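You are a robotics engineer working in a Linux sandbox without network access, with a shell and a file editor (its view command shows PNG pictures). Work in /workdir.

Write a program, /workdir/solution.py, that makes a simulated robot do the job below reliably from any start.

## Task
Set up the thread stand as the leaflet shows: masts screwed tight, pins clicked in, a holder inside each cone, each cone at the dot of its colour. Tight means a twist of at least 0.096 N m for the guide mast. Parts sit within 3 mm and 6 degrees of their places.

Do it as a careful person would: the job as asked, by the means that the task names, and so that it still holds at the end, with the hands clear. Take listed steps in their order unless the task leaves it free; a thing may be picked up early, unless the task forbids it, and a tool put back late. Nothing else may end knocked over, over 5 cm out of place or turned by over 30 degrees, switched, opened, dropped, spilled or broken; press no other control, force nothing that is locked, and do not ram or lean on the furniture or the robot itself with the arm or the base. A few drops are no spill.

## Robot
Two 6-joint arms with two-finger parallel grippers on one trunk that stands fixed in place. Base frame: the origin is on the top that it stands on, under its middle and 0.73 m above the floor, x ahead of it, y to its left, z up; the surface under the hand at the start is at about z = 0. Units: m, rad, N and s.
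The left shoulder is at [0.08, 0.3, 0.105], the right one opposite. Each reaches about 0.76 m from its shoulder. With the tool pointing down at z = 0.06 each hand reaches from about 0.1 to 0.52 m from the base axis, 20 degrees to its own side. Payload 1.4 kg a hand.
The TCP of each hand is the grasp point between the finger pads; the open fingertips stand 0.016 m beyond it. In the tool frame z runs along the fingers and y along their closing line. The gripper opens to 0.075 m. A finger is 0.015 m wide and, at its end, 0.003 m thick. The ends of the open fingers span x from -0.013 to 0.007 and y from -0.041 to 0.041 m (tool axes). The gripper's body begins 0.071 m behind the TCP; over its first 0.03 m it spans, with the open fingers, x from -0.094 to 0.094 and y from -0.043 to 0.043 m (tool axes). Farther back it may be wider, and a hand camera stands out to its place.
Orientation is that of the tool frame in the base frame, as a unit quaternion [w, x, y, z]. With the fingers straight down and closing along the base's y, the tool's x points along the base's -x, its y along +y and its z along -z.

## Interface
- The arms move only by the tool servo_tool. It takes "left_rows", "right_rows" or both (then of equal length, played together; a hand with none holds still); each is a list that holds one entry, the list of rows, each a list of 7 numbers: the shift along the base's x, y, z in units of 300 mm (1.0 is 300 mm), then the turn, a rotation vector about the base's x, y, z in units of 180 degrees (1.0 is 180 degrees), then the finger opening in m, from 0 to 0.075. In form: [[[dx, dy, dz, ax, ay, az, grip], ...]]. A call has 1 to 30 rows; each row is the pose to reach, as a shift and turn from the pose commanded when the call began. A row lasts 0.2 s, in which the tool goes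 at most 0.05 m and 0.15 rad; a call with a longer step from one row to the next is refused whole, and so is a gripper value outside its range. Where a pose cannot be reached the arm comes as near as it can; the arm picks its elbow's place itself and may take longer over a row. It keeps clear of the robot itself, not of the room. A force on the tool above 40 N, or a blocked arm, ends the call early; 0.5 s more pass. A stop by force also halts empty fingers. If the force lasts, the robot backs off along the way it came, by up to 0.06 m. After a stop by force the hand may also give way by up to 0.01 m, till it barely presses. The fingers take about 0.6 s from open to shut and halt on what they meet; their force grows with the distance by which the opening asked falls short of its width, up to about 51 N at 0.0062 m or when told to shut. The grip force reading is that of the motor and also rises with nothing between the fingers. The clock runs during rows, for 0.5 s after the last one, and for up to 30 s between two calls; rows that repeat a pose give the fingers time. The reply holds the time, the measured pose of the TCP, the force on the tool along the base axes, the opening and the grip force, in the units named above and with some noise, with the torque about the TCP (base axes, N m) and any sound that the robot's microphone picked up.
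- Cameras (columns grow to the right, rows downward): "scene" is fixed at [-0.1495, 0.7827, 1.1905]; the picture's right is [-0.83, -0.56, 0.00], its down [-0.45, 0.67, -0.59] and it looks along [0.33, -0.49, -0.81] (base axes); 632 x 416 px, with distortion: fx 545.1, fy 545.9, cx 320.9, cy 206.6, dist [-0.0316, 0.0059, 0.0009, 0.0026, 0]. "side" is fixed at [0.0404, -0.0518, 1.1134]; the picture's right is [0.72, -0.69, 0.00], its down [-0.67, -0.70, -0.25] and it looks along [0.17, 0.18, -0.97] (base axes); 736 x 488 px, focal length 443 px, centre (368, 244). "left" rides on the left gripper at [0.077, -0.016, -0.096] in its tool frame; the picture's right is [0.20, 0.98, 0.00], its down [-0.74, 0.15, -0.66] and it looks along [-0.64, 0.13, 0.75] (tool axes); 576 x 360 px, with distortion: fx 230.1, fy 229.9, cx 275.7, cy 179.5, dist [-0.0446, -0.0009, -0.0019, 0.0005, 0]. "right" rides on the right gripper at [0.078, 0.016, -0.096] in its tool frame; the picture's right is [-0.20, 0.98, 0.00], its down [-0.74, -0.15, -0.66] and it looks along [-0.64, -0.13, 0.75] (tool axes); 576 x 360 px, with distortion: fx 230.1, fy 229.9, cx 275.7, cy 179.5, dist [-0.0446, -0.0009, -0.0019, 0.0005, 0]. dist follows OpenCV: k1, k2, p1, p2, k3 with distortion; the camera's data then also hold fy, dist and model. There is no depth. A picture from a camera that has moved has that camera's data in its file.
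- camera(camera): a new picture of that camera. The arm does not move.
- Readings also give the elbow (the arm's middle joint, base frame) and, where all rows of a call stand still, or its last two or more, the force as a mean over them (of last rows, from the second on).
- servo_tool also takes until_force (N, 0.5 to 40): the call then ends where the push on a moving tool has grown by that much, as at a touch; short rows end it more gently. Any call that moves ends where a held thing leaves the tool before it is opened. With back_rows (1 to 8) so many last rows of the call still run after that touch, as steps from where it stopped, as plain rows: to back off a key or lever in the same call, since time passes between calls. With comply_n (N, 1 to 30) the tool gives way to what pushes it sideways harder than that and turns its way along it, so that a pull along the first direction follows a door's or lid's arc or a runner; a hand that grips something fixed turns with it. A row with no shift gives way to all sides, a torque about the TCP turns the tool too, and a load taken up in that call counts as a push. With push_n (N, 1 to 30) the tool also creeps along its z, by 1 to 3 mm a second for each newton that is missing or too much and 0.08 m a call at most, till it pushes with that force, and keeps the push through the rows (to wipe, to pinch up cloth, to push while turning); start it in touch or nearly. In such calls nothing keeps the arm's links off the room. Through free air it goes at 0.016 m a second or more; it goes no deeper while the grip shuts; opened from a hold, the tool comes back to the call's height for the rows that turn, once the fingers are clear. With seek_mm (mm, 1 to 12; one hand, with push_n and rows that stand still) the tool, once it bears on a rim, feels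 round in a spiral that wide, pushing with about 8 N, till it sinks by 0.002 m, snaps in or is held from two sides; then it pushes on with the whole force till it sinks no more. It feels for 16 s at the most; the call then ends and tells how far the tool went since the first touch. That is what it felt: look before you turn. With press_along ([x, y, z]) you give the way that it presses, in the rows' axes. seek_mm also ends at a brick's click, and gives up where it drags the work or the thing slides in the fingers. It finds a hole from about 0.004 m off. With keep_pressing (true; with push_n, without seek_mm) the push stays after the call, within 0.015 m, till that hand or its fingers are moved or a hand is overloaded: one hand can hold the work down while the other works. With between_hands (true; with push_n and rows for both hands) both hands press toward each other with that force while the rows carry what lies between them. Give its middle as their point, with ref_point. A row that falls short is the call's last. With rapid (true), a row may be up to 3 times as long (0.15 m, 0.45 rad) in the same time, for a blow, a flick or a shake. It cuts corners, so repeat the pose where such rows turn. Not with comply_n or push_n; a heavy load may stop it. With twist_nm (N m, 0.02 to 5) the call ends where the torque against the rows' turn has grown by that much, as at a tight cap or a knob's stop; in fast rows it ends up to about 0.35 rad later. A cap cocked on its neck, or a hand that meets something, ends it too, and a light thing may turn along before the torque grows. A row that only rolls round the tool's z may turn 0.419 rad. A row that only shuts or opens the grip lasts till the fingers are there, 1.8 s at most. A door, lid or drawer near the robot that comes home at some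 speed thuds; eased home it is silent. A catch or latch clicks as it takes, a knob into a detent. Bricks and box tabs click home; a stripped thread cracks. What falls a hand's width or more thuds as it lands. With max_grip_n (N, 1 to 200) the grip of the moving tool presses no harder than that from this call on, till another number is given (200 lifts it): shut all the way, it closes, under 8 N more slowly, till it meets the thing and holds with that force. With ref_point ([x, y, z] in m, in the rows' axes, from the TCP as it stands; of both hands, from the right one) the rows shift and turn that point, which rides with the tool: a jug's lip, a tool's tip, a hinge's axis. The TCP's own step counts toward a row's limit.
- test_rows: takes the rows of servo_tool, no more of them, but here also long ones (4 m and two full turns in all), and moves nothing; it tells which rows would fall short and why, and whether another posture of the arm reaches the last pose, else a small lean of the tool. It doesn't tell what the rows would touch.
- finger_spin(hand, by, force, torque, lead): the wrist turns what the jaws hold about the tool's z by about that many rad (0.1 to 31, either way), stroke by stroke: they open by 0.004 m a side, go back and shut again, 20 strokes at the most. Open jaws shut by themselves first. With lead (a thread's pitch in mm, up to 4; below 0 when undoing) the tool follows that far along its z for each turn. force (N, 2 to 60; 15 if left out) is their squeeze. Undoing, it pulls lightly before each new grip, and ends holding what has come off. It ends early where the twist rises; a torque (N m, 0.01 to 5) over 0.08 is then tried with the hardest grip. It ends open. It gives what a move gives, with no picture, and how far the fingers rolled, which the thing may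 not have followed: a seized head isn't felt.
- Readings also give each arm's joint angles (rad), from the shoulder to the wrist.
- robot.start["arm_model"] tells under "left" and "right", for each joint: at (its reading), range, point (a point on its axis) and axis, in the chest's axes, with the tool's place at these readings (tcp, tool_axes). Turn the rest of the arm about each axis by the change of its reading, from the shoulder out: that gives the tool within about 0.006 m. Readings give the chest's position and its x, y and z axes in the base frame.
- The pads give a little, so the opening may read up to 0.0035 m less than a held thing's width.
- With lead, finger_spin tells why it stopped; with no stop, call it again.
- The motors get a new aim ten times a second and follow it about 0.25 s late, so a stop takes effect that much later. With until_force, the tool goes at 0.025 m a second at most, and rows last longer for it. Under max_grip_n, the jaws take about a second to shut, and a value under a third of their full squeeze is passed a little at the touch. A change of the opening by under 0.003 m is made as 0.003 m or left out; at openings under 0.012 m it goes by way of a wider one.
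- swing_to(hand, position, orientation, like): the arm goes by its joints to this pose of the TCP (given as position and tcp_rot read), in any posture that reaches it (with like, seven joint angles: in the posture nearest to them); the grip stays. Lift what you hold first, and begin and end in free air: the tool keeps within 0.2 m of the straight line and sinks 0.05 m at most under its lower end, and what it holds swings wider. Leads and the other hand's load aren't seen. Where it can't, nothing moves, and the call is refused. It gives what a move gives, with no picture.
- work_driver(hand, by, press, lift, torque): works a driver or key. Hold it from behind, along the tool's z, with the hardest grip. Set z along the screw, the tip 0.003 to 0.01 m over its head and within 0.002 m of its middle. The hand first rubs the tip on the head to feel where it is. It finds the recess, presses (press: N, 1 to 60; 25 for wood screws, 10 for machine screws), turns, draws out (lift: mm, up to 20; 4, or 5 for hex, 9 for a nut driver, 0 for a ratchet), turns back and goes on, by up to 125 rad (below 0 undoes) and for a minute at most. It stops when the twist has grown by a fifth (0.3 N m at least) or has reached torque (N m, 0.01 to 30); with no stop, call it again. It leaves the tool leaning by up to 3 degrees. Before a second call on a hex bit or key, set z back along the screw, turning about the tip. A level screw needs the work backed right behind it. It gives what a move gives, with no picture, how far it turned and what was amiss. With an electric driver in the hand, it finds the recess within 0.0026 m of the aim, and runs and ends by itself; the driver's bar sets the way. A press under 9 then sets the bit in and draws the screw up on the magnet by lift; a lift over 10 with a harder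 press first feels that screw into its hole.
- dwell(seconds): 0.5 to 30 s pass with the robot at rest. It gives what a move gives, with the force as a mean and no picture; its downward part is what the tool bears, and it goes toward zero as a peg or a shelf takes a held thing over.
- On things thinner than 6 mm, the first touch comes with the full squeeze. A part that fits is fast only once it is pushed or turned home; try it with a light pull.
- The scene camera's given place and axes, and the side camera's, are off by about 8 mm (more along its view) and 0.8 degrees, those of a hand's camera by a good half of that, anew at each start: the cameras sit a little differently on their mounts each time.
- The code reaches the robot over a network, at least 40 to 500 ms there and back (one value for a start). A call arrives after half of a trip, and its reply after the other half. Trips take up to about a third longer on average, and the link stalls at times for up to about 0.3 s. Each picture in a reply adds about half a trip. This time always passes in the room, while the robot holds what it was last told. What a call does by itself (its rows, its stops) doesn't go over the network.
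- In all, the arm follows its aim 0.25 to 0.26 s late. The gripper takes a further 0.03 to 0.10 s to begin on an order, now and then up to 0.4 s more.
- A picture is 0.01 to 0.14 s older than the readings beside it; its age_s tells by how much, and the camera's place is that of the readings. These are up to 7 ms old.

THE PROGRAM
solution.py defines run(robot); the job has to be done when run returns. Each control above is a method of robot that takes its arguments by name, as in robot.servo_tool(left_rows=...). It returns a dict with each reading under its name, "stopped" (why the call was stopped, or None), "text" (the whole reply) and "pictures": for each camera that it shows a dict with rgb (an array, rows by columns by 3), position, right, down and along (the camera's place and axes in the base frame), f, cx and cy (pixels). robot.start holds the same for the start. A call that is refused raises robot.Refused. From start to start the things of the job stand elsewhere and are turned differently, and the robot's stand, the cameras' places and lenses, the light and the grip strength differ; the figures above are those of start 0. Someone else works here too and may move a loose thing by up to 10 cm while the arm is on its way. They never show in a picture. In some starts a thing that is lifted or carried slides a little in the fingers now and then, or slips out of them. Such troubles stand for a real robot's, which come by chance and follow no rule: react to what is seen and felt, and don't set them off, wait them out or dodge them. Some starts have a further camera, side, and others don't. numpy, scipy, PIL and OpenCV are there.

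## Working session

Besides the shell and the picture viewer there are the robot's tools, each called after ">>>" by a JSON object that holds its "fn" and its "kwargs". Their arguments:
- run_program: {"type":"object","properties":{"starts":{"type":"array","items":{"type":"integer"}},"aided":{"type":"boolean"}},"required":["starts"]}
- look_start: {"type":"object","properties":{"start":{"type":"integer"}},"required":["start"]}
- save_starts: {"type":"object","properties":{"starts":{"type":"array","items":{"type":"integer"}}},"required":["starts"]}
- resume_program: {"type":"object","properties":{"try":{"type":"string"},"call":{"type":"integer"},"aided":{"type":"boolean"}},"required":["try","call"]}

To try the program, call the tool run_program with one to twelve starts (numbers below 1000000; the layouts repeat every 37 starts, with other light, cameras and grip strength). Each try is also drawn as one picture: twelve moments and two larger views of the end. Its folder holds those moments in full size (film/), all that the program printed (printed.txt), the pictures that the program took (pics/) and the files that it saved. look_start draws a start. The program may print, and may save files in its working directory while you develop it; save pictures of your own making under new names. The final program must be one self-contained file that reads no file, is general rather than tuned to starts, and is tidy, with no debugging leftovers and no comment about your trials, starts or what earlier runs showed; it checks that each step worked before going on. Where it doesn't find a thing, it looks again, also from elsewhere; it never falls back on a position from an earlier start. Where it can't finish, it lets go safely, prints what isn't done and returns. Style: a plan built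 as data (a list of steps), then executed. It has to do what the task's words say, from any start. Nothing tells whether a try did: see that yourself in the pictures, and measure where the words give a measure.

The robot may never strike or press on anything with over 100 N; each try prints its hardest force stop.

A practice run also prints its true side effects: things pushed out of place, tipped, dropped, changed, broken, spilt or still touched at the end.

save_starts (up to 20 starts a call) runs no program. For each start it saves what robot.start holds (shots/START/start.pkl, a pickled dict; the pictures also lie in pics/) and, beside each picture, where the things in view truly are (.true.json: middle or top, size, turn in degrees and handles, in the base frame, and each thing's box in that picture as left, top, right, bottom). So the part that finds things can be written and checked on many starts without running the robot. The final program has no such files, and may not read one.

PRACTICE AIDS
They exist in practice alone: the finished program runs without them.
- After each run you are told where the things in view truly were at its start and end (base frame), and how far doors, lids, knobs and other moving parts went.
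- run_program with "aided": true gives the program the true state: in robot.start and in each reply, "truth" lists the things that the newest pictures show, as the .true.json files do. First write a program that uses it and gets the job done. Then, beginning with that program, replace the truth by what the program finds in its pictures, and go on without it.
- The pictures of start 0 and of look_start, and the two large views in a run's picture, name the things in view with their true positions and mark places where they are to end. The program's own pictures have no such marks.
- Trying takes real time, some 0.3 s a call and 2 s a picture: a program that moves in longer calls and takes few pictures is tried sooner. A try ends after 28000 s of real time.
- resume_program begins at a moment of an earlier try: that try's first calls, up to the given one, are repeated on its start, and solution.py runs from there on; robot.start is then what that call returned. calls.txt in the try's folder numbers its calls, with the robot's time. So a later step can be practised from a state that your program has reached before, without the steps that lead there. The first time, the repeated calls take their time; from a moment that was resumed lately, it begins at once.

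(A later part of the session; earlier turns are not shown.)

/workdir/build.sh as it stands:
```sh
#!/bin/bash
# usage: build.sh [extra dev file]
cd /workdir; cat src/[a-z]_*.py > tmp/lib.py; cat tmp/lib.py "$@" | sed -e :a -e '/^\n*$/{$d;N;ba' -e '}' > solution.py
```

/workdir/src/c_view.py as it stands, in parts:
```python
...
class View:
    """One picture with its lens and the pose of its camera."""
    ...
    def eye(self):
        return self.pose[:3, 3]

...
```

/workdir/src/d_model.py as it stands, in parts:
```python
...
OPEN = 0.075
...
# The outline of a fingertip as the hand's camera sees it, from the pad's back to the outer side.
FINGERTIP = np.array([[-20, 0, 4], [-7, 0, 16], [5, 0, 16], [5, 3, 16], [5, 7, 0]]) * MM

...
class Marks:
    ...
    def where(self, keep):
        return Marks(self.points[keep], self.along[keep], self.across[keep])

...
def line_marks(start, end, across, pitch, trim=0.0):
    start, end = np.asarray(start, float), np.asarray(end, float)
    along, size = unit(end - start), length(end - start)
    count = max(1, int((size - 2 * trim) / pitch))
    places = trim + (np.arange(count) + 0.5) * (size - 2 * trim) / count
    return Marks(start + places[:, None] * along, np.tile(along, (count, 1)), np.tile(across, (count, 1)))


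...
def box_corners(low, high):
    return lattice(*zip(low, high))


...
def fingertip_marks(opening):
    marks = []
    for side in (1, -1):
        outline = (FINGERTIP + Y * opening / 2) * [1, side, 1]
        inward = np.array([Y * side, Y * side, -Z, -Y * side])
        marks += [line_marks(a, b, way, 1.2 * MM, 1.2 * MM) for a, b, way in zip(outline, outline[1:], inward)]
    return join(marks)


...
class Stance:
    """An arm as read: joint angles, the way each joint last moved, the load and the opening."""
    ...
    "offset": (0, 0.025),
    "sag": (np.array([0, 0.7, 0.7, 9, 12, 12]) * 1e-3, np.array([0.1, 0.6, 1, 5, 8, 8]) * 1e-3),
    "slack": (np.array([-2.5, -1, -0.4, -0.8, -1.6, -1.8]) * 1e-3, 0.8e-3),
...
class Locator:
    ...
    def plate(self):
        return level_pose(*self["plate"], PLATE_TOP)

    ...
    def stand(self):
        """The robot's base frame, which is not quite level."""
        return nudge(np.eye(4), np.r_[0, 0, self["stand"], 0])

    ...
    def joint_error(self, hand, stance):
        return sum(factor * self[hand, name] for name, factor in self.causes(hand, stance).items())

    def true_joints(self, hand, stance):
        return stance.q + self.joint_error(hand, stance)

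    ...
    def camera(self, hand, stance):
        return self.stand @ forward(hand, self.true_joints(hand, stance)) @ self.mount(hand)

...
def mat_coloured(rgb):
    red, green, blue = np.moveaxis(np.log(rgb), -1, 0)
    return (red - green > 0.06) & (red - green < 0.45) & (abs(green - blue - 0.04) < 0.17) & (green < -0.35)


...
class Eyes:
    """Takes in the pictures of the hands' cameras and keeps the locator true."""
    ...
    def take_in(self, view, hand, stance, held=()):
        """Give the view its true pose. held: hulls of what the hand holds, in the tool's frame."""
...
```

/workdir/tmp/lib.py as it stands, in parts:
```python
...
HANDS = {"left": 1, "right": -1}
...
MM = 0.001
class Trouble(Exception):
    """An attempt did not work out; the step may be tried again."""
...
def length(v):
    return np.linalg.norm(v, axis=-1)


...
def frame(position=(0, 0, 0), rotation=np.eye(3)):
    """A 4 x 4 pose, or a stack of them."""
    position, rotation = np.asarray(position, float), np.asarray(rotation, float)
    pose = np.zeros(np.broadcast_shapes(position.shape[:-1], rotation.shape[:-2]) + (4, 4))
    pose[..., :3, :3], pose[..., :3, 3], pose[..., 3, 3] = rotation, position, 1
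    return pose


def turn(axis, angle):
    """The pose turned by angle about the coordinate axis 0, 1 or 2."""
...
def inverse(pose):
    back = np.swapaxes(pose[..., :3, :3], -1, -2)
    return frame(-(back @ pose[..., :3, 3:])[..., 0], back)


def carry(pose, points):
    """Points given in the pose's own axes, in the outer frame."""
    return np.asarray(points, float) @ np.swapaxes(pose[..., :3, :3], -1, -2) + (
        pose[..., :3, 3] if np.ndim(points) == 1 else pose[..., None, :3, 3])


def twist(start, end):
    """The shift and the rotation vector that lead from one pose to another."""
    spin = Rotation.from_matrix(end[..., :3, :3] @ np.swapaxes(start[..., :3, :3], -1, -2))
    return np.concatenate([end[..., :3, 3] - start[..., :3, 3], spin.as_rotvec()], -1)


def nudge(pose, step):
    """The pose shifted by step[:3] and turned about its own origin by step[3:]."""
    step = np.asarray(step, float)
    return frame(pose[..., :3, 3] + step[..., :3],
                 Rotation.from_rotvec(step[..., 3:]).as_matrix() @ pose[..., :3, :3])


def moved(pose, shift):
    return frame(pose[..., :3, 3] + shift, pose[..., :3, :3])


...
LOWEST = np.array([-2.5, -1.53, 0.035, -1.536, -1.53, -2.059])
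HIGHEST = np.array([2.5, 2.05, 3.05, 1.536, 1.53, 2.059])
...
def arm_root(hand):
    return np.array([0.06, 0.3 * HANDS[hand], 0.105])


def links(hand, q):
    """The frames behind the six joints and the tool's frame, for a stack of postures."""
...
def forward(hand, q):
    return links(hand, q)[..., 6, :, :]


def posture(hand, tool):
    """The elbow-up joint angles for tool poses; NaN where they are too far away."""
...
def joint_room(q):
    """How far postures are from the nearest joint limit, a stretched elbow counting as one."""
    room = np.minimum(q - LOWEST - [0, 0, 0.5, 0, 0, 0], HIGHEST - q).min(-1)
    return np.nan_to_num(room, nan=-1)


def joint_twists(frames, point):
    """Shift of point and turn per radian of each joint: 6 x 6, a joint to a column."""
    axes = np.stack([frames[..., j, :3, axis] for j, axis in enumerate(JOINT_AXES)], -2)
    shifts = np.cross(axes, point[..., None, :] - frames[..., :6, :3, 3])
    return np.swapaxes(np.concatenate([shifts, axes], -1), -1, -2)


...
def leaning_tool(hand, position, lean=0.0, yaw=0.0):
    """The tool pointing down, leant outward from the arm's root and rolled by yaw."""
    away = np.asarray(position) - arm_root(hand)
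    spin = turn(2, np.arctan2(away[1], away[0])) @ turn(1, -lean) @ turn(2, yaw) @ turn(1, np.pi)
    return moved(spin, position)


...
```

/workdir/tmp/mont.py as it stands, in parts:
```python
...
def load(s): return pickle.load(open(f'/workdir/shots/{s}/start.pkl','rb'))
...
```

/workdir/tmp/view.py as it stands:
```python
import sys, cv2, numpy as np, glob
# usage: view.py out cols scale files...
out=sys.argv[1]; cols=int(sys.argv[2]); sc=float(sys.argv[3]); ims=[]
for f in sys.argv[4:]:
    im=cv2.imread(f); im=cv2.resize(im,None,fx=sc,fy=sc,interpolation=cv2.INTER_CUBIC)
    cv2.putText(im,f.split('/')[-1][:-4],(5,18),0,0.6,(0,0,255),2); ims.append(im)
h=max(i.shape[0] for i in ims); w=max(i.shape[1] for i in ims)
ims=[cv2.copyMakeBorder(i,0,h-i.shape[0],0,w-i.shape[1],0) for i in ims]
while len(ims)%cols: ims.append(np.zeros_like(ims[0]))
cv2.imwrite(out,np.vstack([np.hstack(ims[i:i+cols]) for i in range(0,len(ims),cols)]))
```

```bash
cd /workdir; python - <<'E'
s=open('src/d_model.py').read()
s=s.replace("np.array([[-20, 0, 4], [-7, 0, 16], [5, 0, 16], [5, 3, 16], [5, 7, 0]]) * MM","np.array([[-15.2, 0.1, 4], [-5.2, 0.1, 14.7], [4.4, 0.3, 15.1], [5.6, 2.5, 15.2], [5.7, 5.2, 0]]) * MM")
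s=s.replace("(abs(green - blue - 0.04) < 0.17)","(abs(green - blue - 0.02) < 0.2)")
s=s.replace("line_marks(a, b, way, 1.2 * MM, 1.2 * MM)","line_marks(a, b, way, 1.5 * MM, 0.8 * MM)")
s=s.replace("np.array([0, 0.7, 0.7, 9, 12, 12])","np.array([0, 1, 0.7, 10, 14, 14])")
open('src/d_model.py','w').write(s)
E
cat > src/g_arm.py <<'E'
# ---------------------------------------------------------------- moving an arm

FRICTION_LAG = np.array([5, 14, 13, 10, 9, 11]) * 1e-3
ROW_SHIFT, ROW_TURN = 0.045, 0.14


def read_pose(reply, hand):
    w, *xyz = reply[hand + "_tcp_rot"]
    return frame(reply[hand + "_position"], Rotation.from_quat([*xyz, w]).as_matrix())


def blend(start, end, parts):
    """Poses at these parts of the straight way from start to end."""
    return nudge(start, twist(start, end) * np.asarray(parts)[:, None])


class Arm:
    """One arm, moved in terms of where its hand truly is."""

    def __init__(self, robot, hand, eyes):
        self.robot, self.hand, self.eyes, self.locator = robot, hand, eyes, eyes.locator
        self.stance = Stance(posture(hand, read_pose(robot.start, hand)), np.zeros(6))
        self.aim, self.aim_known = self.stance.q, False
        self.lag = FRICTION_LAG.copy()
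        self.grip = OPEN
        self.read(robot.start)

    @property
    def joints(self):
        return self.locator.true_joints(self.hand, self.stance)

    @property
    def tool(self):
        return self.tool_at(self.joints)

    def tool_at(self, joints):
        return self.locator.stand @ forward(self.hand, joints)

    def solve(self, tools):
        return posture(self.hand, inverse(self.locator.stand) @ tools)

    def room(self, joints):
        """How far postures are from the limits, both truly and as the motors count."""
        stance = Stance(joints, np.zeros(6), self.stance.load)
        return np.minimum(joint_room(joints), joint_room(joints - self.locator.joint_error(self.hand, stance)))

    def read(self, reply):
        self.reply = reply
        q = posture(self.hand, read_pose(reply, self.hand))
        pull = (self.aim if self.aim_known else 2 * q - self.stance.q) - q
        self.stance.heading = np.where(abs(pull) > 0.003, np.sign(pull), self.stance.heading)
        self.stance.q, self.stance.opening = q, reply[self.hand + "_grip_width"]
        if not self.aim_known:
            self.aim = q + self.lag * self.stance.heading
        return reply

    def send(self, aims, grip=None, **options):
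        """Command these joint angles as rows, as many calls as it takes."""
        self.grip = self.grip if grip is None else float(np.clip(grip, 0, OPEN))
        poses = [forward(self.hand, self.aim)]
        for pose in forward(self.hand, aims):
            step = twist(poses[-1], pose)
            count = int(max(length(step[:3]) / ROW_SHIFT, length(step[3:]) / ROW_TURN)) + 1
            poses.extend(blend(poses[-1], pose, np.arange(1, count + 1) / count))
        for first in range(0, len(poses) - 1, 30):
            part = np.array(poses[first + 1:first + 31])
            rows = np.c_[twist(poses[first], part) / ([0.3] * 3 + [np.pi] * 3), np.full(len(part), self.grip)]
            try:
                reply = self.robot.servo_tool(**{self.hand + "_rows": [rows.tolist()]}, **options)
            except self.robot.Refused as refusal:
                raise Trouble(f"the {self.hand} arm refused a move: {refusal}") from None
            self.aim = posture(self.hand, part[-1])
            short = bool(reply["stopped"]) or "out of reach" in reply["text"]
            if short or {"push_n", "comply_n"} & set(options):
                self.aim_known = False
            self.read(reply)
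            if short:
                break
        return self.reply

    def hold(self, rows, grip=None, **options):
        return self.send(np.tile(self.aim, (rows, 1)), grip, **options)

    def anchor(self):
        """Command the present pose outright, so that it is known what later rows start from."""
        if self.aim_known:
            return
        pose = forward(self.hand, self.aim)
        *xyz, w = Rotation.from_matrix(pose[:3, :3]).as_quat().tolist()
        try:
            reply = self.robot.swing_to(hand=self.hand, position=pose[:3, 3].tolist(), orientation=[w, *xyz],
                                        like=list(self.reply[self.hand + "_joint angles"]))
        except self.robot.Refused:
            return
        self.aim_known = not reply["stopped"]
        self.read(reply)

    def follow(self, path, rest=0, grip=None, **options):
        """Go through true postures, a row each, leading every joint by the lag that friction gives it."""
        here, heading = self.joints, self.stance.heading
        lead, aims = self.aim - self.stance.q, []
        for joints in path:
            going = abs(joints - here) > 0.0015
            way = np.where(going, np.sign(joints - here), heading)
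            lead = np.where(going, way * self.lag, lead)
            here, heading = np.where(going, joints, here), way
            stance = Stance(joints - self.locator.joint_error(self.hand, self.stance), heading, self.stance.load)
            aims.append(joints - self.locator.joint_error(self.hand, stance) + lead)
        aims = np.clip(aims + aims[-1:] * rest, LOWEST, HIGHEST)
        start = self.stance.q
        reply = self.send(aims, grip, **options)
        if self.aim_known and not options:
            behind = (self.aim - self.stance.q) * heading
            telling = (abs(self.stance.q - start) > 0.02) & (behind > 0) & (behind < 3 * FRICTION_LAG)
            self.lag += 0.15 * telling * (behind - self.lag)
        return reply

    def glide(self, goal, pace=0.012, **options):
        """Take the hand straight to a pose, by pace metres a row."""
        step = twist(self.tool, goal)
        count = int(max(length(step[:3]) / pace, length(step[3:]) / 0.08)) + 1
        path = self.solve(blend(self.tool, goal, np.arange(1, count + 1) / count))
        if joint_room(path).min() < -0.1:
            raise Trouble(f"the {self.hand} hand cannot reach that far")
        return self.follow(path, **options)

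    def miss(self, goal, point):
        """By how much a point of the hand is off its goal; a tilt counts as 3 cm a radian."""
        shift = (carry(self.tool, point) - carry(goal, point)) * [1, 1, 0.4]
        return np.hypot(length(shift), 0.03 * length(twist(self.tool, goal)[3:]))

    def settle(self, goal, tolerance, point=np.zeros(3), tries=6):
        """Nudge the joints until a point of the hand is within tolerance of its place at goal."""
        for _ in range(tries):
            if self.miss(goal, point) < tolerance:
                break
            frames = self.locator.stand @ links(self.hand, self.joints)
            levers = joint_twists(frames, carry(frames[6], point)) * np.c_[[1, 1, 0.4, 0.03, 0.03, 0.03]]
            wanted = levers @ (self.solve(goal) - self.joints)
            options = []
            for chosen in itertools.product((0, 1), repeat=6):
                step = np.linalg.lstsq(np.r_[levers * chosen, 0.01 * np.eye(6)], np.r_[wanted, np.zeros(6)], rcond=None)[0]
                jerk = length(levers.T) * chosen * np.where(step * self.stance.heading > 0, 0.002, 0.003)
                if any(chosen):
                    options.append((length(levers @ step - wanted) ** 2 + jerk @ jerk, step.tolist()))
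            step = np.array(min(options)[1])
            behind = (self.aim - self.stance.q) * np.sign(step)
            lead = np.where(behind > 0.6 * self.lag, behind, self.lag) * np.sign(step)
            self.send([np.where(abs(step) > 1e-4, self.stance.q + step + lead, self.aim)])
        return self.miss(goal, point)

    def look(self, held=()):
        view = View(self.robot.camera(camera=self.hand)["pictures"][self.hand])
        self.eyes.take_in(view, self.hand, self.stance, held)
        return view


E
cat > tmp/exp_head.py <<'E'
import pickle,time
np.set_printoptions(precision=1,suppress=True,linewidth=200)
rad=np.radians
class Exp:
    def __init__(s,robot,load=None):
        s.robot=robot; st=robot.start
        if load:
            d=pickle.load(open(load,'rb')); s.eyes=Eyes(d['mounts']); s.eyes.locator.__dict__.update(d['loc']); s.eyes.hues=d['hues']; s.eyes.whites=d['whites']; s.d=d
        else: s.eyes=Eyes({h:inverse(read_pose(st,h))@View(st['pictures'][h]).pose for h in HANDS}); s.d={}
        s.lo=s.eyes.locator; s.arm={h:Arm(robot,h,s.eyes) for h in HANDS}
        if load:
            for h,a in s.arm.items():
                a.__dict__.update(d['arm'][h]); a.stance=Stance(**d['stance'][h])
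    def save(s,name,**kw):
        s.d.update(kw); s.d.update(mounts=s.lo.mounts,loc=s.lo.__dict__,hues=s.eyes.hues,whites=s.eyes.whites,arm={h:{k:getattr(a,k) for k in('aim','aim_known','lag','grip')} for h,a in s.arm.items()},stance={h:a.stance.__dict__ for h,a in s.arm.items()})
        pickle.dump(s.d,open(name,'wb')); print('saved',name,'t',max(a.reply['t'] for a in s.arm.values()))
    def go(s,h,T,**kw):
        a=s.arm[h]; q=a.solve(T); q0=a.joints
        if a.room(q)<0: print('UNREACHABLE',h,T[:3,3]*1000,q*57.3); return
        n=int(max(abs(q-q0).max()/.07,length(T[:3,3]-a.tool[:3,3])/.03))+2; f=np.linspace(0,1,n+1)[1:]
        r=a.follow(q0+(q-q0)*(f*f*(3-2*f)*.5+f*.5)[:,None],**kw); s.rep(h,None); return r
    def rep(s,h,tag):
        a=s.arm[h]; r=a.reply; extra=[l for l in r['text'].split('\n') if not l.startswith(('t:','left_','right_','chest')) and 'joints allow' not in l]
        if tag or extra or r['stopped']: print(tag,'t',r['t'],'p',a.tool[:3,3]*1000,'F',r[h+'_ft_force'],'M',r[h+'_moment'],'g',r[h+'_grip_width'],r[h+'_grasp_force'],r['stopped'],extra)
    def calib(s):
        for h,a in s.arm.items():
            a.anchor(); p=a.tool[:3,3]+[-.05,0,.07]; a.glide(leaning_tool(h,p,.3),.02)
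        for h in ('right','left'):
            sg=HANDS[h]; a=s.arm[h]
            for p,l,y in (([.32,.04*sg+.03,.2],.42,.7),([.3,.0*sg+.05,.2],.4,1.2),([.31,.06*sg+.04,.2],.35,.2),([.33,.02*sg+.04,.19],.4,-.3),([.28,.07*sg+.04,.17],.2,.9),([.29,.04*sg+.04,.1],.1,.8)):
                s.go(h,leaning_tool(h,np.array(p),l,y*sg)); v=a.look(); print(h,v.plate_met,v.plate_seen,v.mat_met,v.mat_seen)
            a.glide(moved(a.tool,Z*.05)); s.go(h,leaning_tool(h,np.array([.33,.3*sg,.2]),.35))
        print(s.lo['plate']*1000,s.lo['mat']*1000,s.lo['stand']*1000)
    def P(s,x,y,z): return moved(s.lo.plate,0)[:3,:3]@[x,y,0]+np.r_[s.lo.plate[:2,3],z]
    def grasp(s,h,pts,place=None,leans=(0,5,10,15,20,25,30,35,40),yaws=range(-40,41,10),m=.03):
        for l in leans:
            for y in sorted(yaws,key=abs):
                away=pts[0]-arm_root(h); R=turn(2,np.arctan2(away[1],away[0])+rad(y))@turn(1,-rad(l))@turn(1,np.pi)
                if s.arm[h].room(s.arm[h].solve(moved(R,np.array(pts)))).min()>m: return l,y,R
    def truth(s,v=None,names=None):
        r=s.robot.camera(camera='side')
        for t in r.get('truth',{}).get('things',[]) if isinstance(r.get('truth'),dict) else r.get('truth',[]):
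            if names and any(n in t['name'] for n in names): print('  T',t['name'],t['centre'],t.get('tilt'),t.get('yaw'),t.get('foot_top_z'))
E
cat > tmp/e1.py <<'E'
def run(robot):
    x=Exp(robot); x.calib(); x.save('/workdir/tmp/s_cal.pkl'); h='right'; a=x.arm[h]
    m=x.P(.185,-.07,.009); s=.115; g=m+Z*s
    l,y,R=x.grasp(h,[g,g+Z*.05]); print(l,y); G=moved(R,g)
    x.go(h,moved(G,-G[:3,2]*.06+Z*.02),grip=.04); a.look(); a.glide(G); print('miss',a.settle(G,.001)*1000); a.look(); x.rep(h,'at')
    a.hold(2,0.); x.rep(h,'shut'); inh=inverse(a.tool)@frame(m); print(inh[:3,3]*1000); held=[carry(inh,box_corners([-.01,-.01,0],[.01,.01,.15]))]
    a.look(held); a.glide(moved(a.tool,Z*.047)); x.rep(h,'lift'); a.look(held)
    st=x.P(.045,-.15,.041); away=st-arm_root(h); y0=np.arctan2(R[1,0],R[0,0]); y1=np.arctan2(away[1],away[0])-np.pi
    T=moved(turn(2,y1-y0),st+Z*.008)@inverse(inh); x.go(h,T); a.look(held); print('miss',a.settle(T,.001,inh[:3,3])*1000); a.look(held); print('miss',a.settle(T,.001,inh[:3,3])*1000)
    print('foot',(carry(a.tool,inh[:3,3])-st)*1000); x.save('/workdir/tmp/s_mast.pkl',inh=inh,T=T)
    for k in range(10):
        a.glide(moved(T,-Z*.003*(k+1))); x.rep(h,f'down {(carry(a.tool,inh[:3,3])-st)*1000}')
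        if a.reply[h+'_ft_force'][2]>8: break
    a.look(held)
E
./build.sh tmp/exp_head.py tmp/e1.py
```

```text
(no output)
```

>>> {"fn": "run_program", "kwargs": {"starts": [12], "aided": true}}

```text
start 12: the program ran to its end; ended at 88 s after 66 calls; force stops 0; side effects: cs mast1 is still touched; picture: runs/008_start12/film.png
truly, at the start (base frame, m): thread stand base middle [0.29, 0.04, 0.025], turned -90.0 degrees; cone holder middle [0.117, -0.201, 0.014], turned -143.0 degrees; thread cone middle [0.396, 0.262, 0.052], turned -15.0 degrees; cone holder middle [0.226, -0.25, 0.023], turned -1.0 degrees; thread cone middle [0.291, 0.422, 0.052], turned 86.0 degrees; cone holder middle [0.133, -0.389, 0.014], turned 141.0 degrees; thread cone middle [0.269, 0.325, 0.052], turned -27.0 degrees; cone holder middle [0.322, -0.217, 0.023], turned -171.0 degrees; thread cone middle [0.417, 0.428, 0.052], turned -114.0 degrees; cone holder middle [0.308, -0.31, 0.023], turned -3.0 degrees; thread cone middle [0.35, 0.355, 0.052], turned -90.0 degrees; thread guide bar middle [0.41, 0.04, 0.021], turned -90.0 degrees; spool pin middle [0.44, -0.185, 0.043], turned -90.0 degrees; spool pin middle [0.44, -0.23, 0.043], turned -90.0 degrees; spool pin middle [0.44, -0.275, 0.043], turned -90.0 degrees; spool pin middle [0.44, -0.32, 0.043], turned -90.0 degrees
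truly, at the end (base frame, m): thread stand base middle [0.29, 0.04, 0.025], turned -90.0 degrees; cone holder middle [0.117, -0.201, 0.014], turned -143.0 degrees; thread cone middle [0.396, 0.262, 0.052], turned -15.0 degrees; cone holder middle [0.226, -0.25, 0.023], turned -1.0 degrees; thread cone middle [0.291, 0.422, 0.052], turned 86.0 degrees; cone holder middle [0.133, -0.389, 0.014], turned 141.0 degrees; thread cone middle [0.269, 0.325, 0.052], turned -27.0 degrees; cone holder middle [0.322, -0.217, 0.023], turned -171.0 degrees; thread cone middle [0.417, 0.428, 0.052], turned -114.0 degrees; cone holder middle [0.308, -0.31, 0.023], turned -3.0 degrees; thread cone middle [0.35, 0.355, 0.052], turned -90.0 degrees; thread guide bar middle [0.41, 0.04, 0.021], turned -90.0 degrees; spool pin middle [0.44, -0.185, 0.043], turned -90.0 degrees; spool pin middle [0.44, -0.23, 0.043], turned -90.0 degrees; spool pin middle [0.44, -0.275, 0.043], turned -90.0 degrees; spool pin middle [0.44, -0.32, 0.043], turned -90.0 degrees
right 0 0 0 0
right 0 0 0 0
right 0 0 0 0
right 0 0 0 0
right 0 0 0 0
right 236 236 117 145
left 0 0 0 0
left 165 165 148 158
left 143 143 112 121
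left 154 154 85 95
left 182 182 149 176
left 209 209 144 156
[279.8  45.5  20.6] [288.8  95.6  19.9] [ -4.5  -9.  -21.9]
saved /workdir/tmp/s_cal.pkl t 52.9
30 0
miss 0.9019967416060046
at t 60.6 p [465.4 -21.8 121.8] F [-7.2, -4.5, -3.1] M [-0.07, 0.04, 0.04] g 0.04 0.0 None []
shut t 62.4 p [466.1 -21.5 122.2] F [-2.7, -1.1, -0.2] M [-0.03, 0.12, 0.05] g 0.0148 51.1 None []
[56.4  0.  98.1]
lift t 64.3 p [464.7 -23.5 168.1] F [-9.5, -5.0, -5.2] M [0.05, -0.09, 0.06] g 0.0148 51.5 None []
miss 0.8045563638487828
miss 0.9796040628784943
foot [0.6 0.6 7.1]
saved /workdir/tmp/s_mast.pkl t 80.1
down [-2.8  2.2  1.1] t 81.0 p [ 324.  -104.1  155.3] F [1.5, -1.2, 1.6] M [-0.03, 0.04, 0.07] g 0.0148 50.4 None []
down [-1.7 -1.1 -0.5] t 81.9 p [ 324.6 -107.1  153.7] F [3.2, 2.4, 3.0] M [-0.02, 0.09, -0.03] g 0.0148 51.3 None []
down [-0.5 -1.4 -1.3] t 82.8 p [ 324.9 -107.6  152.9] F [3.7, 2.6, 2.6] M [-0.11, 0.11, -0.02] g 0.0148 50.5 None []
down [-0.4 -1.4 -1.5] t 83.8 p [ 324.7 -107.7  152.7] F [2.6, 2.2, 3.8] M [-0.13, 0.09, 0.08] g 0.0148 50.9 None []
down [ 0.  -1.1 -1.6] t 84.7 p [ 324.6 -107.8  152.6] F [2.3, 0.7, 6.1] M [-0.14, 0.15, 0.06] g 0.0148 51.3 None []
down [ 6.1  3.9 -1.8] t 85.6 p [ 328.6 -104.5  152.3] F [-1.0, -0.7, 7.9] M [-0.21, 0.15, 0.02] g 0.0148 51.0 None []
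down [12.8  8.1 -1.8] t 86.5 p [ 333.  -101.5  152.2] F [-0.3, 1.8, 7.6] M [-0.11, 0.2, -0.07] g 0.0148 51.0 None []
down [14.2  9.2 -2.1] t 87.6 p [ 334.2 -101.   151.9] F [2.1, 2.5, 10.0] M [-0.2, 0.16, 0.08] g 0.0148 51.3 None []
```

```bash
cd /workdir; cat runs/008_start12/calls.txt | tail -32 | cut -c1-150 | head -5; ls runs/008_start12/pics | grep png | tr '\n' ' '; F=$(ls runs/008_start12/pics/*right.png); python tmp/view.py tmp/m.png 3 1 $(echo "$F" | sed -n '2p;4p') $(echo "$F" | tail -7)
```

```text
35 58.8 s servo_tool
36 59.7 s servo_tool
37 60.6 s servo_tool
38 60.8 s camera
39 62.4 s servo_tool
000_left.png 000_right.png 000_scene.png 000_side.png 007_right.png 010_right.png 012_right.png 015_right.png 017_right.png 020_right.png 025_left.png 028_left.png 030_left.png 033_left.png 035_left.png 038_left.png 043_right.png 047_right.png 050_right.png 052_right.png 055_right.png 063_right.png 080_right.png 
```

View /workdir/tmp/m.png

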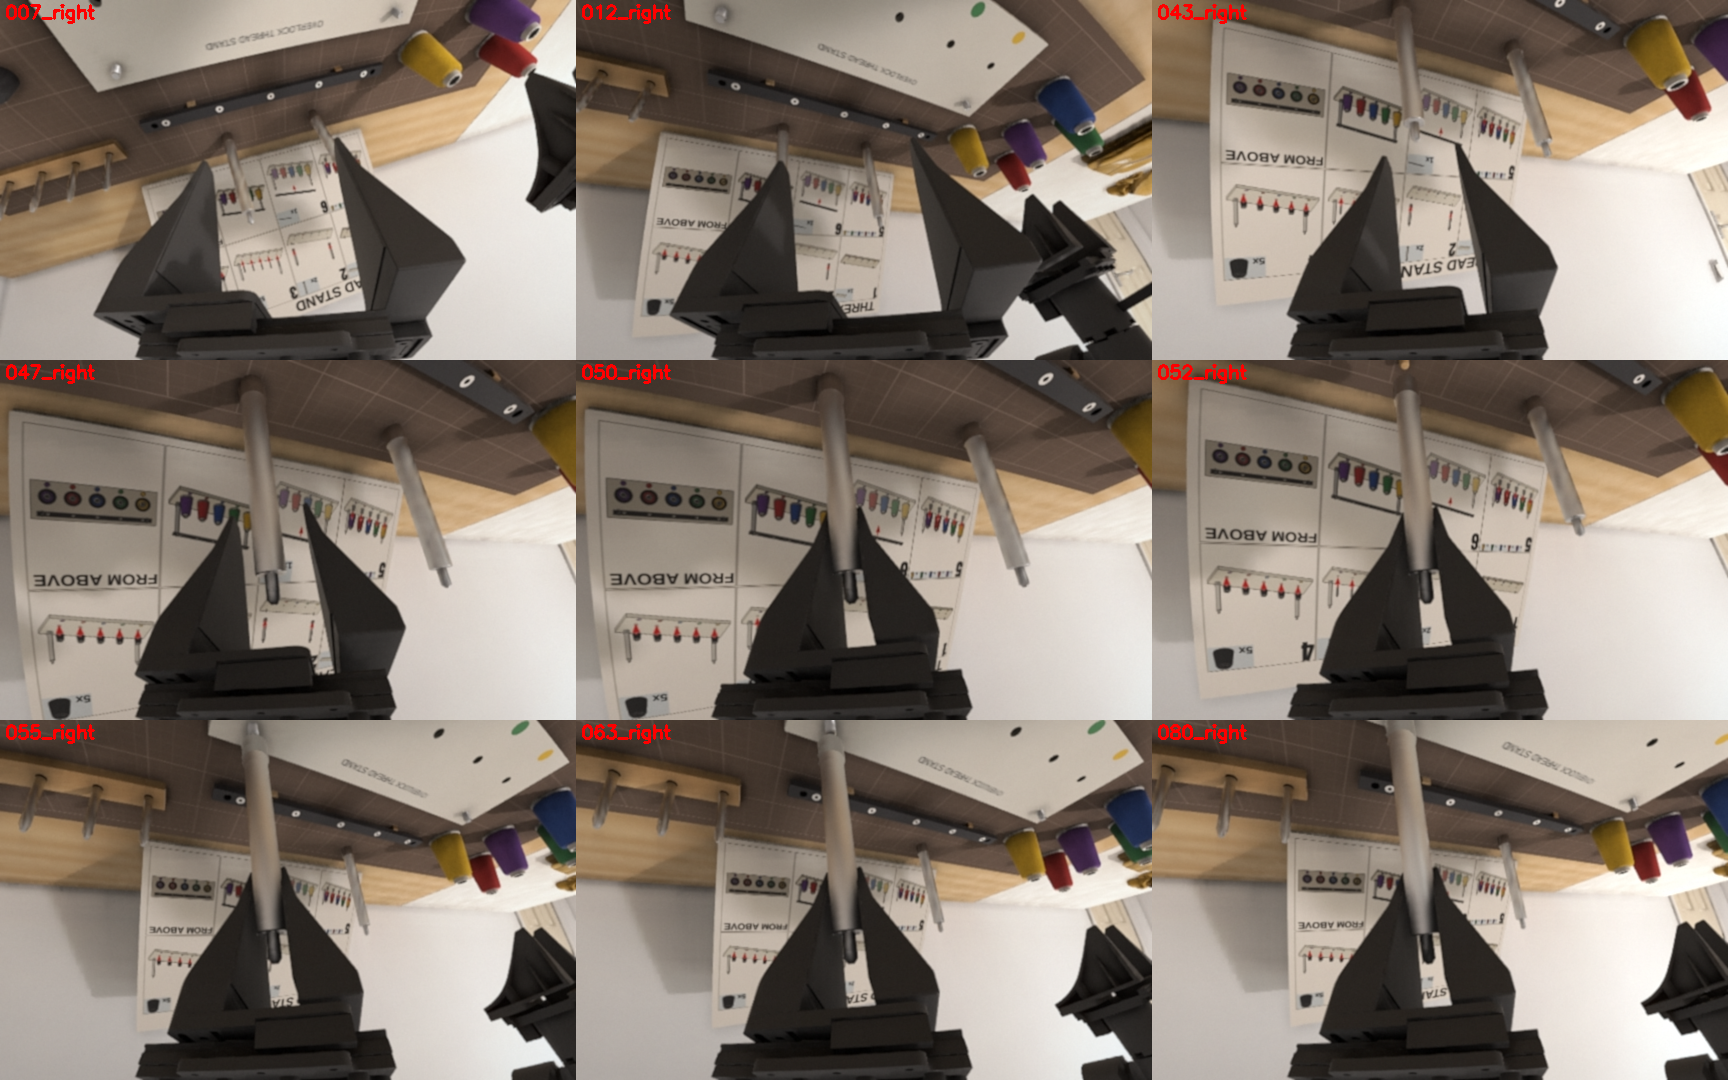

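```bash
cd /workdir; grep -n " 52.9\| 80.1" runs/008_start12/calls.txt; cat > tmp/e2.py <<'E'
def run(robot):
    x=Exp(robot,'/workdir/tmp/s_cal.pkl'); h='right'; a=x.arm[h]; log=[]
    def rec(tag): log.append((tag,a.aim.copy(),a.stance.q.copy(),np.r_[a.reply[h+'_ft_force'],a.reply[h+'_moment']],a.tool))
    K=np.array([80,80,80,10,10,5.])
    for lean,yaw in ((0,0),(0,1.4),(.45,0)):
        p=x.P(.02,-.08,.027+.016); T=leaning_tool(h,p,lean,yaw)
        x.go(h,moved(T,Z*.03),grip=0.); a.anchor(); a.glide(moved(T,Z*.003),.006); a.look(); a.glide(moved(T,-Z*.002),.002); x.rep(h,f'touch {lean} {yaw}'); rec('t')
        a0=a.aim.copy(); F=a.locator.stand@links(h,a.joints); J=joint_twists(F,carry(F[6],[0,0,.015])); T0=a.tool
        for f in (5,10,15,20,25,30,15,0):
            a.send([a0+J.T@[0,0,-f,0,0,0]/K]*3); rec(f); x.rep(h,f'ff {f} {twist(T0,a.tool)*1000}')
        a.look()
        a.glide(moved(T,Z*.004),.004); T0=a.tool
        if yaw==0:
            a.hold(25,push_n=15,press_along=[0,0,-1]); x.rep(h,f'push_n {twist(T0,a.tool)*1000}')
            a.hold(2); x.rep(h,f'after {twist(T0,a.tool)*1000}')
        a.glide(moved(T,Z*.03)); x.rep(h,'up')
    pickle.dump(log,open('/workdir/tmp/k.pkl','wb'))
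E
./build.sh tmp/exp_head.py tmp/e2.py
```

```text
32:32 52.9 s servo_tool
57:57 80.1 s servo_tool
```

>>> {"fn": "resume_program", "kwargs": {"try": "008_start12", "call": 32}}

```text
start 12: the program ran to its end; ended at 130 s after 50 calls; force stops 0; side effects: none; picture: runs/009_start12/film.png
truly, at the start (base frame, m): thread stand base middle [0.29, 0.04, 0.025], turned -90.0 degrees; cone holder middle [0.117, -0.201, 0.014], turned -143.0 degrees; thread cone middle [0.396, 0.262, 0.052], turned -15.0 degrees; cone holder middle [0.226, -0.25, 0.023], turned -1.0 degrees; thread cone middle [0.291, 0.422, 0.052], turned 86.0 degrees; cone holder middle [0.133, -0.389, 0.014], turned 141.0 degrees; thread cone middle [0.269, 0.325, 0.052], turned -27.0 degrees; cone holder middle [0.322, -0.217, 0.023], turned -171.0 degrees; thread cone middle [0.417, 0.428, 0.052], turned -114.0 degrees; cone holder middle [0.308, -0.31, 0.023], turned -3.0 degrees; thread cone middle [0.35, 0.355, 0.052], turned -90.0 degrees; thread guide bar middle [0.41, 0.04, 0.021], turned -90.0 degrees; spool pin middle [0.44, -0.185, 0.043], turned -90.0 degrees; spool pin middle [0.44, -0.23, 0.043], turned -90.0 degrees; spool pin middle [0.44, -0.275, 0.043], turned -90.0 degrees; spool pin middle [0.44, -0.32, 0.043], turned -90.0 degrees
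truly, at the end (base frame, m): thread stand base middle [0.29, 0.04, 0.025], turned -90.0 degrees; cone holder middle [0.117, -0.201, 0.014], turned -143.0 degrees; thread cone middle [0.396, 0.262, 0.052], turned -15.0 degrees; cone holder middle [0.226, -0.25, 0.023], turned -1.0 degrees; thread cone middle [0.291, 0.422, 0.052], turned 86.0 degrees; cone holder middle [0.133, -0.389, 0.014], turned 141.0 degrees; thread cone middle [0.269, 0.325, 0.052], turned -27.0 degrees; cone holder middle [0.322, -0.217, 0.023], turned -171.0 degrees; thread cone middle [0.417, 0.428, 0.052], turned -114.0 degrees; cone holder middle [0.308, -0.31, 0.023], turned -3.0 degrees; thread cone middle [0.35, 0.355, 0.052], turned -90.0 degrees; thread guide bar middle [0.41, 0.04, 0.021], turned -90.0 degrees; spool pin middle [0.44, -0.185, 0.043], turned -90.0 degrees; spool pin middle [0.44, -0.23, 0.043], turned -90.0 degrees; spool pin middle [0.44, -0.275, 0.043], turned -90.0 degrees; spool pin middle [0.44, -0.32, 0.043], turned -90.0 degrees
-1.1  0.8  6.2 -0.1] t 91.3 p [300.2 -35.3  41.4] F [-1.7, 0.4, 14.0] M [-0.07, 0.05, 0.1] g 0.0 39.7 None []
ff 15 [-1.4  0.6 -1.6 -0.2  8.8 -0.1] t 92.6 p [299.9 -35.1  40.9] F [-0.1, -0.9, 18.5] M [-0.1, 0.05, 0.12] g 0.0 39.5 None []
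ff 20 [-1.9  0.4 -2.3 -2.   9.7 -0.1] t 93.9 p [299.3 -35.3  40.2] F [-1.7, -2.3, 22.5] M [-0.04, -0.04, 0.1] g 0.0 39.1 None []
ff 25 [-3.3 -1.1 -5.7 -9.1 17.5  1.5] t 95.2 p [298.  -36.8  36.8] F [-0.8, 1.4, 27.5] M [-0.16, -0.03, 0.06] g 0.0 39.4 None []
ff 30 [ -3.8  -1.1  -7.8 -13.6  21.8   1.5] t 96.6 p [297.4 -36.8  34.7] F [-1.0, 0.7, 30.1] M [-0.17, -0.09, 0.11] g 0.0 39.2 None []
ff 15 [-1.4  0.6 -1.8 -0.2  8.8 -0.1] t 97.9 p [299.9 -35.1  40.7] F [-2.3, -1.3, 19.4] M [-0.05, -0.08, 0.1] g 0.0 38.9 None []
ff 0 [ 0.2 -0.1 -0.2 -0.9  2.6 -2.7] t 99.2 p [301.4 -35.8  42.3] F [-2.5, -1.6, 4.5] M [-0.04, -0.06, 0.06] g 0.0 39.3 None []
up t 101.9 p [302.5 -34.4  71.5] F [0.2, 0.3, -1.9] M [0.1, -0.01, -0.01] g 0.0 38.6 None []
touch 0.45 0 t 110.1 p [299.3 -34.3  43.8] F [-0.6, -2.4, 5.6] M [-0.02, 0.09, -0.06] g 0.0 39.3 None []
ff 5 [-0.3 -0.1 -0.7  0.8 -1.3  1.8] t 111.4 p [299.  -34.4  43.1] F [0.6, 0.3, 11.7] M [-0.07, 0.15, -0.02] g 0.0 39.1 None []
ff 10 [ 0.7 -1.6 -1.2 -0.2  4.7 -0.1] t 112.7 p [300.  -35.9  42.6] F [-1.3, -1.5, 16.4] M [-0.03, 0.11, -0.05] g 0.0 39.9 None []
ff 15 [-0.1 -2.  -2.2 -2.   3.8 -0.5] t 114.0 p [299.2 -36.3  41.6] F [-1.0, -1.0, 22.0] M [-0.07, 0.08, -0.08] g 0.0 39.5 None []
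ff 20 [ -2.8  -4.5  -7.6 -16.9  16.5   0.2] t 115.3 p [296.5 -38.8  36.2] F [-0.4, -0.3, 24.3] M [-0.01, 0.06, -0.06] g 0.0 39.2 None []
ff 25 [ -3.6  -5.3  -8.7 -20.8  19.4   1.1] t 116.6 p [295.6 -39.6  35.1] F [-2.1, -2.8, 27.3] M [0.05, -0.01, -0.03] g 0.0 39.1 None []
ff 30 [ -4.2  -5.4  -8.9 -22.9  22.7   3.2] t 118.0 p [295.1 -39.7  34.9] F [-1.7, -1.7, 31.6] M [0.06, -0.07, -0.01] g 0.0 39.0 None []
ff 15 [-0.3 -1.8 -1.9 -1.   1.6  0.2] t 119.5 p [299.  -36.1  41.9] F [-1.7, -1.6, 20.9] M [0.0, 0.02, -0.06] g 0.0 39.0 None []
ff 0 [ 1.  -1.1 -0.1  3.6 -3.1 -3.6] t 121.0 p [300.3 -35.4  43.7] F [-1.0, -1.2, 6.8] M [-0.01, 0.03, -0.02] g 0.0 39.5 None []
push_n [-0.4  0.4 -0.6  5.2  2.6  1.2] t 127.9 p [300.4 -35.5  43.3] F [-3.0, -2.7, 16.5] M [-0.2, 0.08, -0.01] g 0.0 38.9 None []
after [-0.4  0.4 -0.6  5.2  2.6  1.2] t 129.0 p [300.4 -35.5  43.3] F [-3.0, -2.4, 16.7] M [-0.18, 0.13, -0.03] g 0.0 39.0 None []
up t 130.3 p [302.6 -37.8  53.2] F [-0.4, 0.2, -2.8] M [0.11, 0.0, -0.03] g 0.0 39.1 None []
```

```bash
cd /workdir; head -16 runs/009_start12/printed.txt | cut -c1-170; F=$(ls runs/009_start12/pics/*right.png | tail -6); python tmp/view.py tmp/m.png 3 .8 $F
```

```text
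touch 0 0 t 59.8 p [301.2 -35.   42.4] F [-1.0, -0.6, 5.3] M [-0.04, 0.0, -0.03] g 0.0 39.0 None []
ff 5 [-0.2  0.2 -0.5 -0.9  1.8  1.8] t 61.1 p [301.  -34.8  41.9] F [-1.4, -0.1, 8.5] M [-0.03, -0.01, -0.09] g 0.0 39.5 None []
ff 10 [-0.3  0.4 -0.8 -0.9  1.8  1.8] t 62.4 p [300.9 -34.6  41.6] F [0.7, 2.0, 14.3] M [-0.16, 0.07, -0.03] g 0.0 39.2 None []
ff 15 [-0.6  0.5 -1.3  1.7  0.8  1.9] t 63.7 p [300.6 -34.5  41.1] F [-1.1, 0.7, 19.1] M [-0.13, 0.06, -0.06] g 0.0 40.0 None []
ff 20 [-0.7  0.4 -1.8 -0.9  1.8  1.8] t 65.0 p [300.5 -34.6  40.6] F [-1.2, 1.6, 23.5] M [-0.18, 0.08, -0.08] g 0.0 39.0 None []
ff 25 [-1.1 -0.3 -3.2  0.1  4.4  1.8] t 66.3 p [300.1 -35.3  39.2] F [-2.6, -0.7, 27.3] M [-0.11, 0.04, -0.1] g 0.0 39.8 None []
ff 30 [ -2.2  -1.   -7.7 -10.3  12.6   1.7] t 67.6 p [299.  -36.   34.8] F [-2.1, -0.6, 30.7] M [-0.09, 0.02, -0.07] g 0.0 39.5 None []
ff 15 [-0.3  0.3 -1.3  0.1  4.5  1.8] t 68.9 p [300.9 -34.7  41.1] F [-3.1, -1.4, 16.9] M [-0.08, -0.02, -0.05] g 0.0 39.2 None []
ff 0 [-0.1 -0.1  0.4  1.   2.7  1.8] t 70.2 p [301.1 -35.1  42.8] F [-0.1, 1.5, 4.2] M [0.0, -0.03, -0.06] g 0.0 39.4 None []
push_n [ 1.1  1.7 -7.7 12.3 -9.6  0.1] t 77.5 p [302.1 -33.6  40.8] F [2.3, 4.3, 15.9] M [-0.19, 0.1, -0.04] g 0.0 39.2 None []
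after [ 1.1  1.7 -7.7 12.3 -9.6  0.1] t 78.6 p [302.1 -33.6  40.8] F [1.5, 3.9, 16.5] M [-0.15, 0.13, -0.01] g 0.0 39.3 None []
up t 79.9 p [303.4 -32.9  52. ] F [-5.6, -3.9, -1.0] M [0.08, 0.01, 0.07] g 0.0 39.0 None []
touch 0 1.4 t 88.7 p [301.2 -35.7  42.5] F [0.1, 0.5, 5.3] M [-0.06, 0.05, 0.11] g 0.0 39.7 None []
ff 5 [-0.1  0.3 -0.6  0.8  6.3 -0.1] t 90.0 p [301.1 -35.4  41.9] F [-3.3, -1.1, 9.0] M [-0.04, -0.09, 0.05] g 0.0 39.2 None []
ff 10 [-1.   0.4 -1.1  0.8  6.2 -0.1] t 91.3 p [300.2 -35.3  41.4] F [-1.7, 0.4, 14.0] M [-0.07, 0.05, 0.1] g 0.0 39.7 None []
ff 15 [-1.4  0.6 -1.6 -0.2  8.8 -0.1] t 92.6 p [299.9 -35.1  40.9] F [-0.1, -0.9, 18.5] M [-0.1, 0.05, 0.12] g 0.0 39.5 None []
```

```bash
cd /workdir
cat > tmp/e3.py <<'E'
K=np.array([80,80,80,10,10,5.])
def run(robot):
    x=Exp(robot,'/workdir/tmp/s_mast.pkl'); h='right'; a=x.arm[h]; inh=x.d['inh']; T=x.d['T']; st=x.P(.045,-.15,.041); f=inh[:3,3]
    foot=lambda: (carry(a.tool,f)-st)*1000
    for dz in (.004,.0065):
        G=moved(T,-Z*dz); a.glide(G,.002); a.settle(G,.001,f); x.rep(h,f'{foot()}')
    for dz in (.009,.012,.015):
        G=moved(T,-Z*dz); a.glide(G,.002); x.rep(h,f'{foot()}')
    a.look([carry(inh,box_corners([-.01,-.01,0],[.01,.01,.15]))])
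    T0=a.tool
    a.hold(2,.04); x.rep(h,'open'); a.look(); a.glide(moved(a.tool,-a.tool[:3,2]*.05)); a.look(); x.truth()
    top=st+Z*.105; G=leaning_tool(h,top,0,0); print(a.room(a.solve(G)))
    x.go(h,moved(leaning_tool(h,top,.15,0),-G[:3,0]*-.03+Z*.01)); a.glide(G,.006); print(a.settle(G,.001)); a.look(); x.save('/workdir/tmp/s_spin.pkl')
    r=robot.finger_spin(hand=h,by=6.3,force=20,torque=.15,lead=1.25); a.aim_known=False; a.read(r); x.rep(h,'spin'); a.look()
    for k in range(3):
        r=robot.finger_spin(hand=h,by=19,force=20,torque=.15,lead=1.25); a.aim_known=False; a.read(r); x.rep(h,'spin'); a.look()
E
./build.sh tmp/exp_head.py tmp/e3.py
```

```text
(no output)
```

>>> {"fn": "resume_program", "kwargs": {"try": "008_start12", "call": 57}}

```text
start 12: the program ran to its end; ended at 115 s after 31 calls; force stops 0; side effects: none; picture: runs/010_start12/film.png
truly, at the start (base frame, m): thread stand base middle [0.29, 0.04, 0.025], turned -90.0 degrees; cone holder middle [0.117, -0.201, 0.014], turned -143.0 degrees; thread cone middle [0.396, 0.262, 0.052], turned -15.0 degrees; cone holder middle [0.226, -0.25, 0.023], turned -1.0 degrees; thread cone middle [0.291, 0.422, 0.052], turned 86.0 degrees; cone holder middle [0.133, -0.389, 0.014], turned 141.0 degrees; thread cone middle [0.269, 0.325, 0.052], turned -27.0 degrees; cone holder middle [0.322, -0.217, 0.023], turned -171.0 degrees; thread cone middle [0.417, 0.428, 0.052], turned -114.0 degrees; cone holder middle [0.308, -0.31, 0.023], turned -3.0 degrees; thread cone middle [0.35, 0.355, 0.052], turned -90.0 degrees; thread guide bar middle [0.41, 0.04, 0.021], turned -90.0 degrees; spool pin middle [0.44, -0.185, 0.043], turned -90.0 degrees; spool pin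 middle [0.44, -0.23, 0.043], turned -90.0 degrees; spool pin middle [0.44, -0.275, 0.043], turned -90.0 degrees; spool pin middle [0.44, -0.32, 0.043], turned -90.0 degrees
truly, at the end (base frame, m): thread stand base middle [0.29, 0.04, 0.025], turned -90.0 degrees; cone holder middle [0.117, -0.201, 0.014], turned -143.0 degrees; thread cone middle [0.396, 0.262, 0.052], turned -15.0 degrees; cone holder middle [0.226, -0.25, 0.023], turned -1.0 degrees; thread cone middle [0.291, 0.422, 0.052], turned 86.0 degrees; cone holder middle [0.133, -0.389, 0.014], turned 141.0 degrees; thread cone middle [0.269, 0.325, 0.052], turned -27.0 degrees; cone holder middle [0.322, -0.217, 0.023], turned -171.0 degrees; thread cone middle [0.417, 0.428, 0.052], turned -114.0 degrees; cone holder middle [0.308, -0.31, 0.023], turned -3.0 degrees; thread cone middle [0.35, 0.355, 0.052], turned -90.0 degrees; thread guide bar middle [0.41, 0.04, 0.021], turned -90.0 degrees; spool pin middle [0.44, -0.185, 0.043], turned -90.0 degrees; spool pin middle [0.44, -0.23, 0.043], turned -90.0 degrees; spool pin middle [0.44, -0.275, 0.043], turned -90.0 degrees; spool pin middle [0.44, -0.32, 0.043], turned -90.0 degrees
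[-0.3 -0.8  3.7] t 86.8 p [ 324.3 -106.9  157.9] F [4.2, 3.2, 1.5] M [0.02, 0.05, 0.0] g 0.0148 51.0 None []
[-0.8 -0.7  2.2] t 90.6 p [ 323.8 -107.1  156.4] F [2.5, 2.1, 1.3] M [-0.02, 0.06, -0.01] g 0.0148 51.0 None []
[-1.6 -0.9 -1.3] t 91.7 p [ 324.2 -106.9  152.9] F [-0.6, 0.4, 6.2] M [-0.12, 0.2, 0.04] g 0.0148 50.6 None []
[ 1.2  1.1 -1.3] t 92.8 p [ 326.2 -105.6  152.8] F [-0.2, -0.5, 5.8] M [-0.1, 0.21, 0.1] g 0.0148 51.2 None []
[ 4.2  2.8 -0.8] t 94.2 p [ 326.8 -105.5  153.3] F [2.6, 3.4, 4.2] M [0.03, 0.14, -0.05] g 0.0148 50.9 None []
open t 96.3 p [ 326.4 -104.8  153.5] F [-1.2, 0.8, 0.5] M [0.01, -0.02, -0.03] g 0.0398 0.1 None []
0.04245461409618212
0.0006810497986627253
saved /workdir/tmp/s_spin.pkl t 102.8
spin t 106.8 p [ 323.4 -106.4  147.7] F [-3.9, -2.7, -1.4] M [0.01, 0.01, -0.02] g 0.0 0.0 the jaws are shut, and hold nothing ['fingers rolled: 0.0', 'strokes: 0', 'stopped: the jaws are shut, and hold nothing']
spin t 109.3 p [ 324.1 -105.8  147.8] F [-3.9, -2.6, -2.6] M [0.03, -0.06, 0.0] g 0.0 0.0 the jaws are shut, and hold nothing ['fingers rolled: 0.0', 'strokes: 0', 'stopped: the jaws are shut, and hold nothing']
spin t 111.9 p [ 324.6 -105.3  147.7] F [-3.5, -3.0, -1.2] M [0.03, 0.04, 0.01] g 0.0 0.1 the jaws are shut, and hold nothing ['fingers rolled: 0.0', 'strokes: 0', 'stopped: the jaws are shut, and hold nothing']
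spin t 114.4 p [ 324.4 -105.5  147.7] F [-4.2, -2.8, -2.5] M [0.06, -0.03, 0.02] g 0.0 0.1 the jaws are shut, and hold nothing ['fingers rolled: 0.0', 'strokes: 0', 'stopped: the jaws are shut, and hold nothing']
```

```bash
cd /workdir; F=$(ls runs/010_start12/pics/*.png | grep -v 000_ | head -5); python tmp/view.py tmp/m.png 3 1 $F
```

```text
(no output)
```

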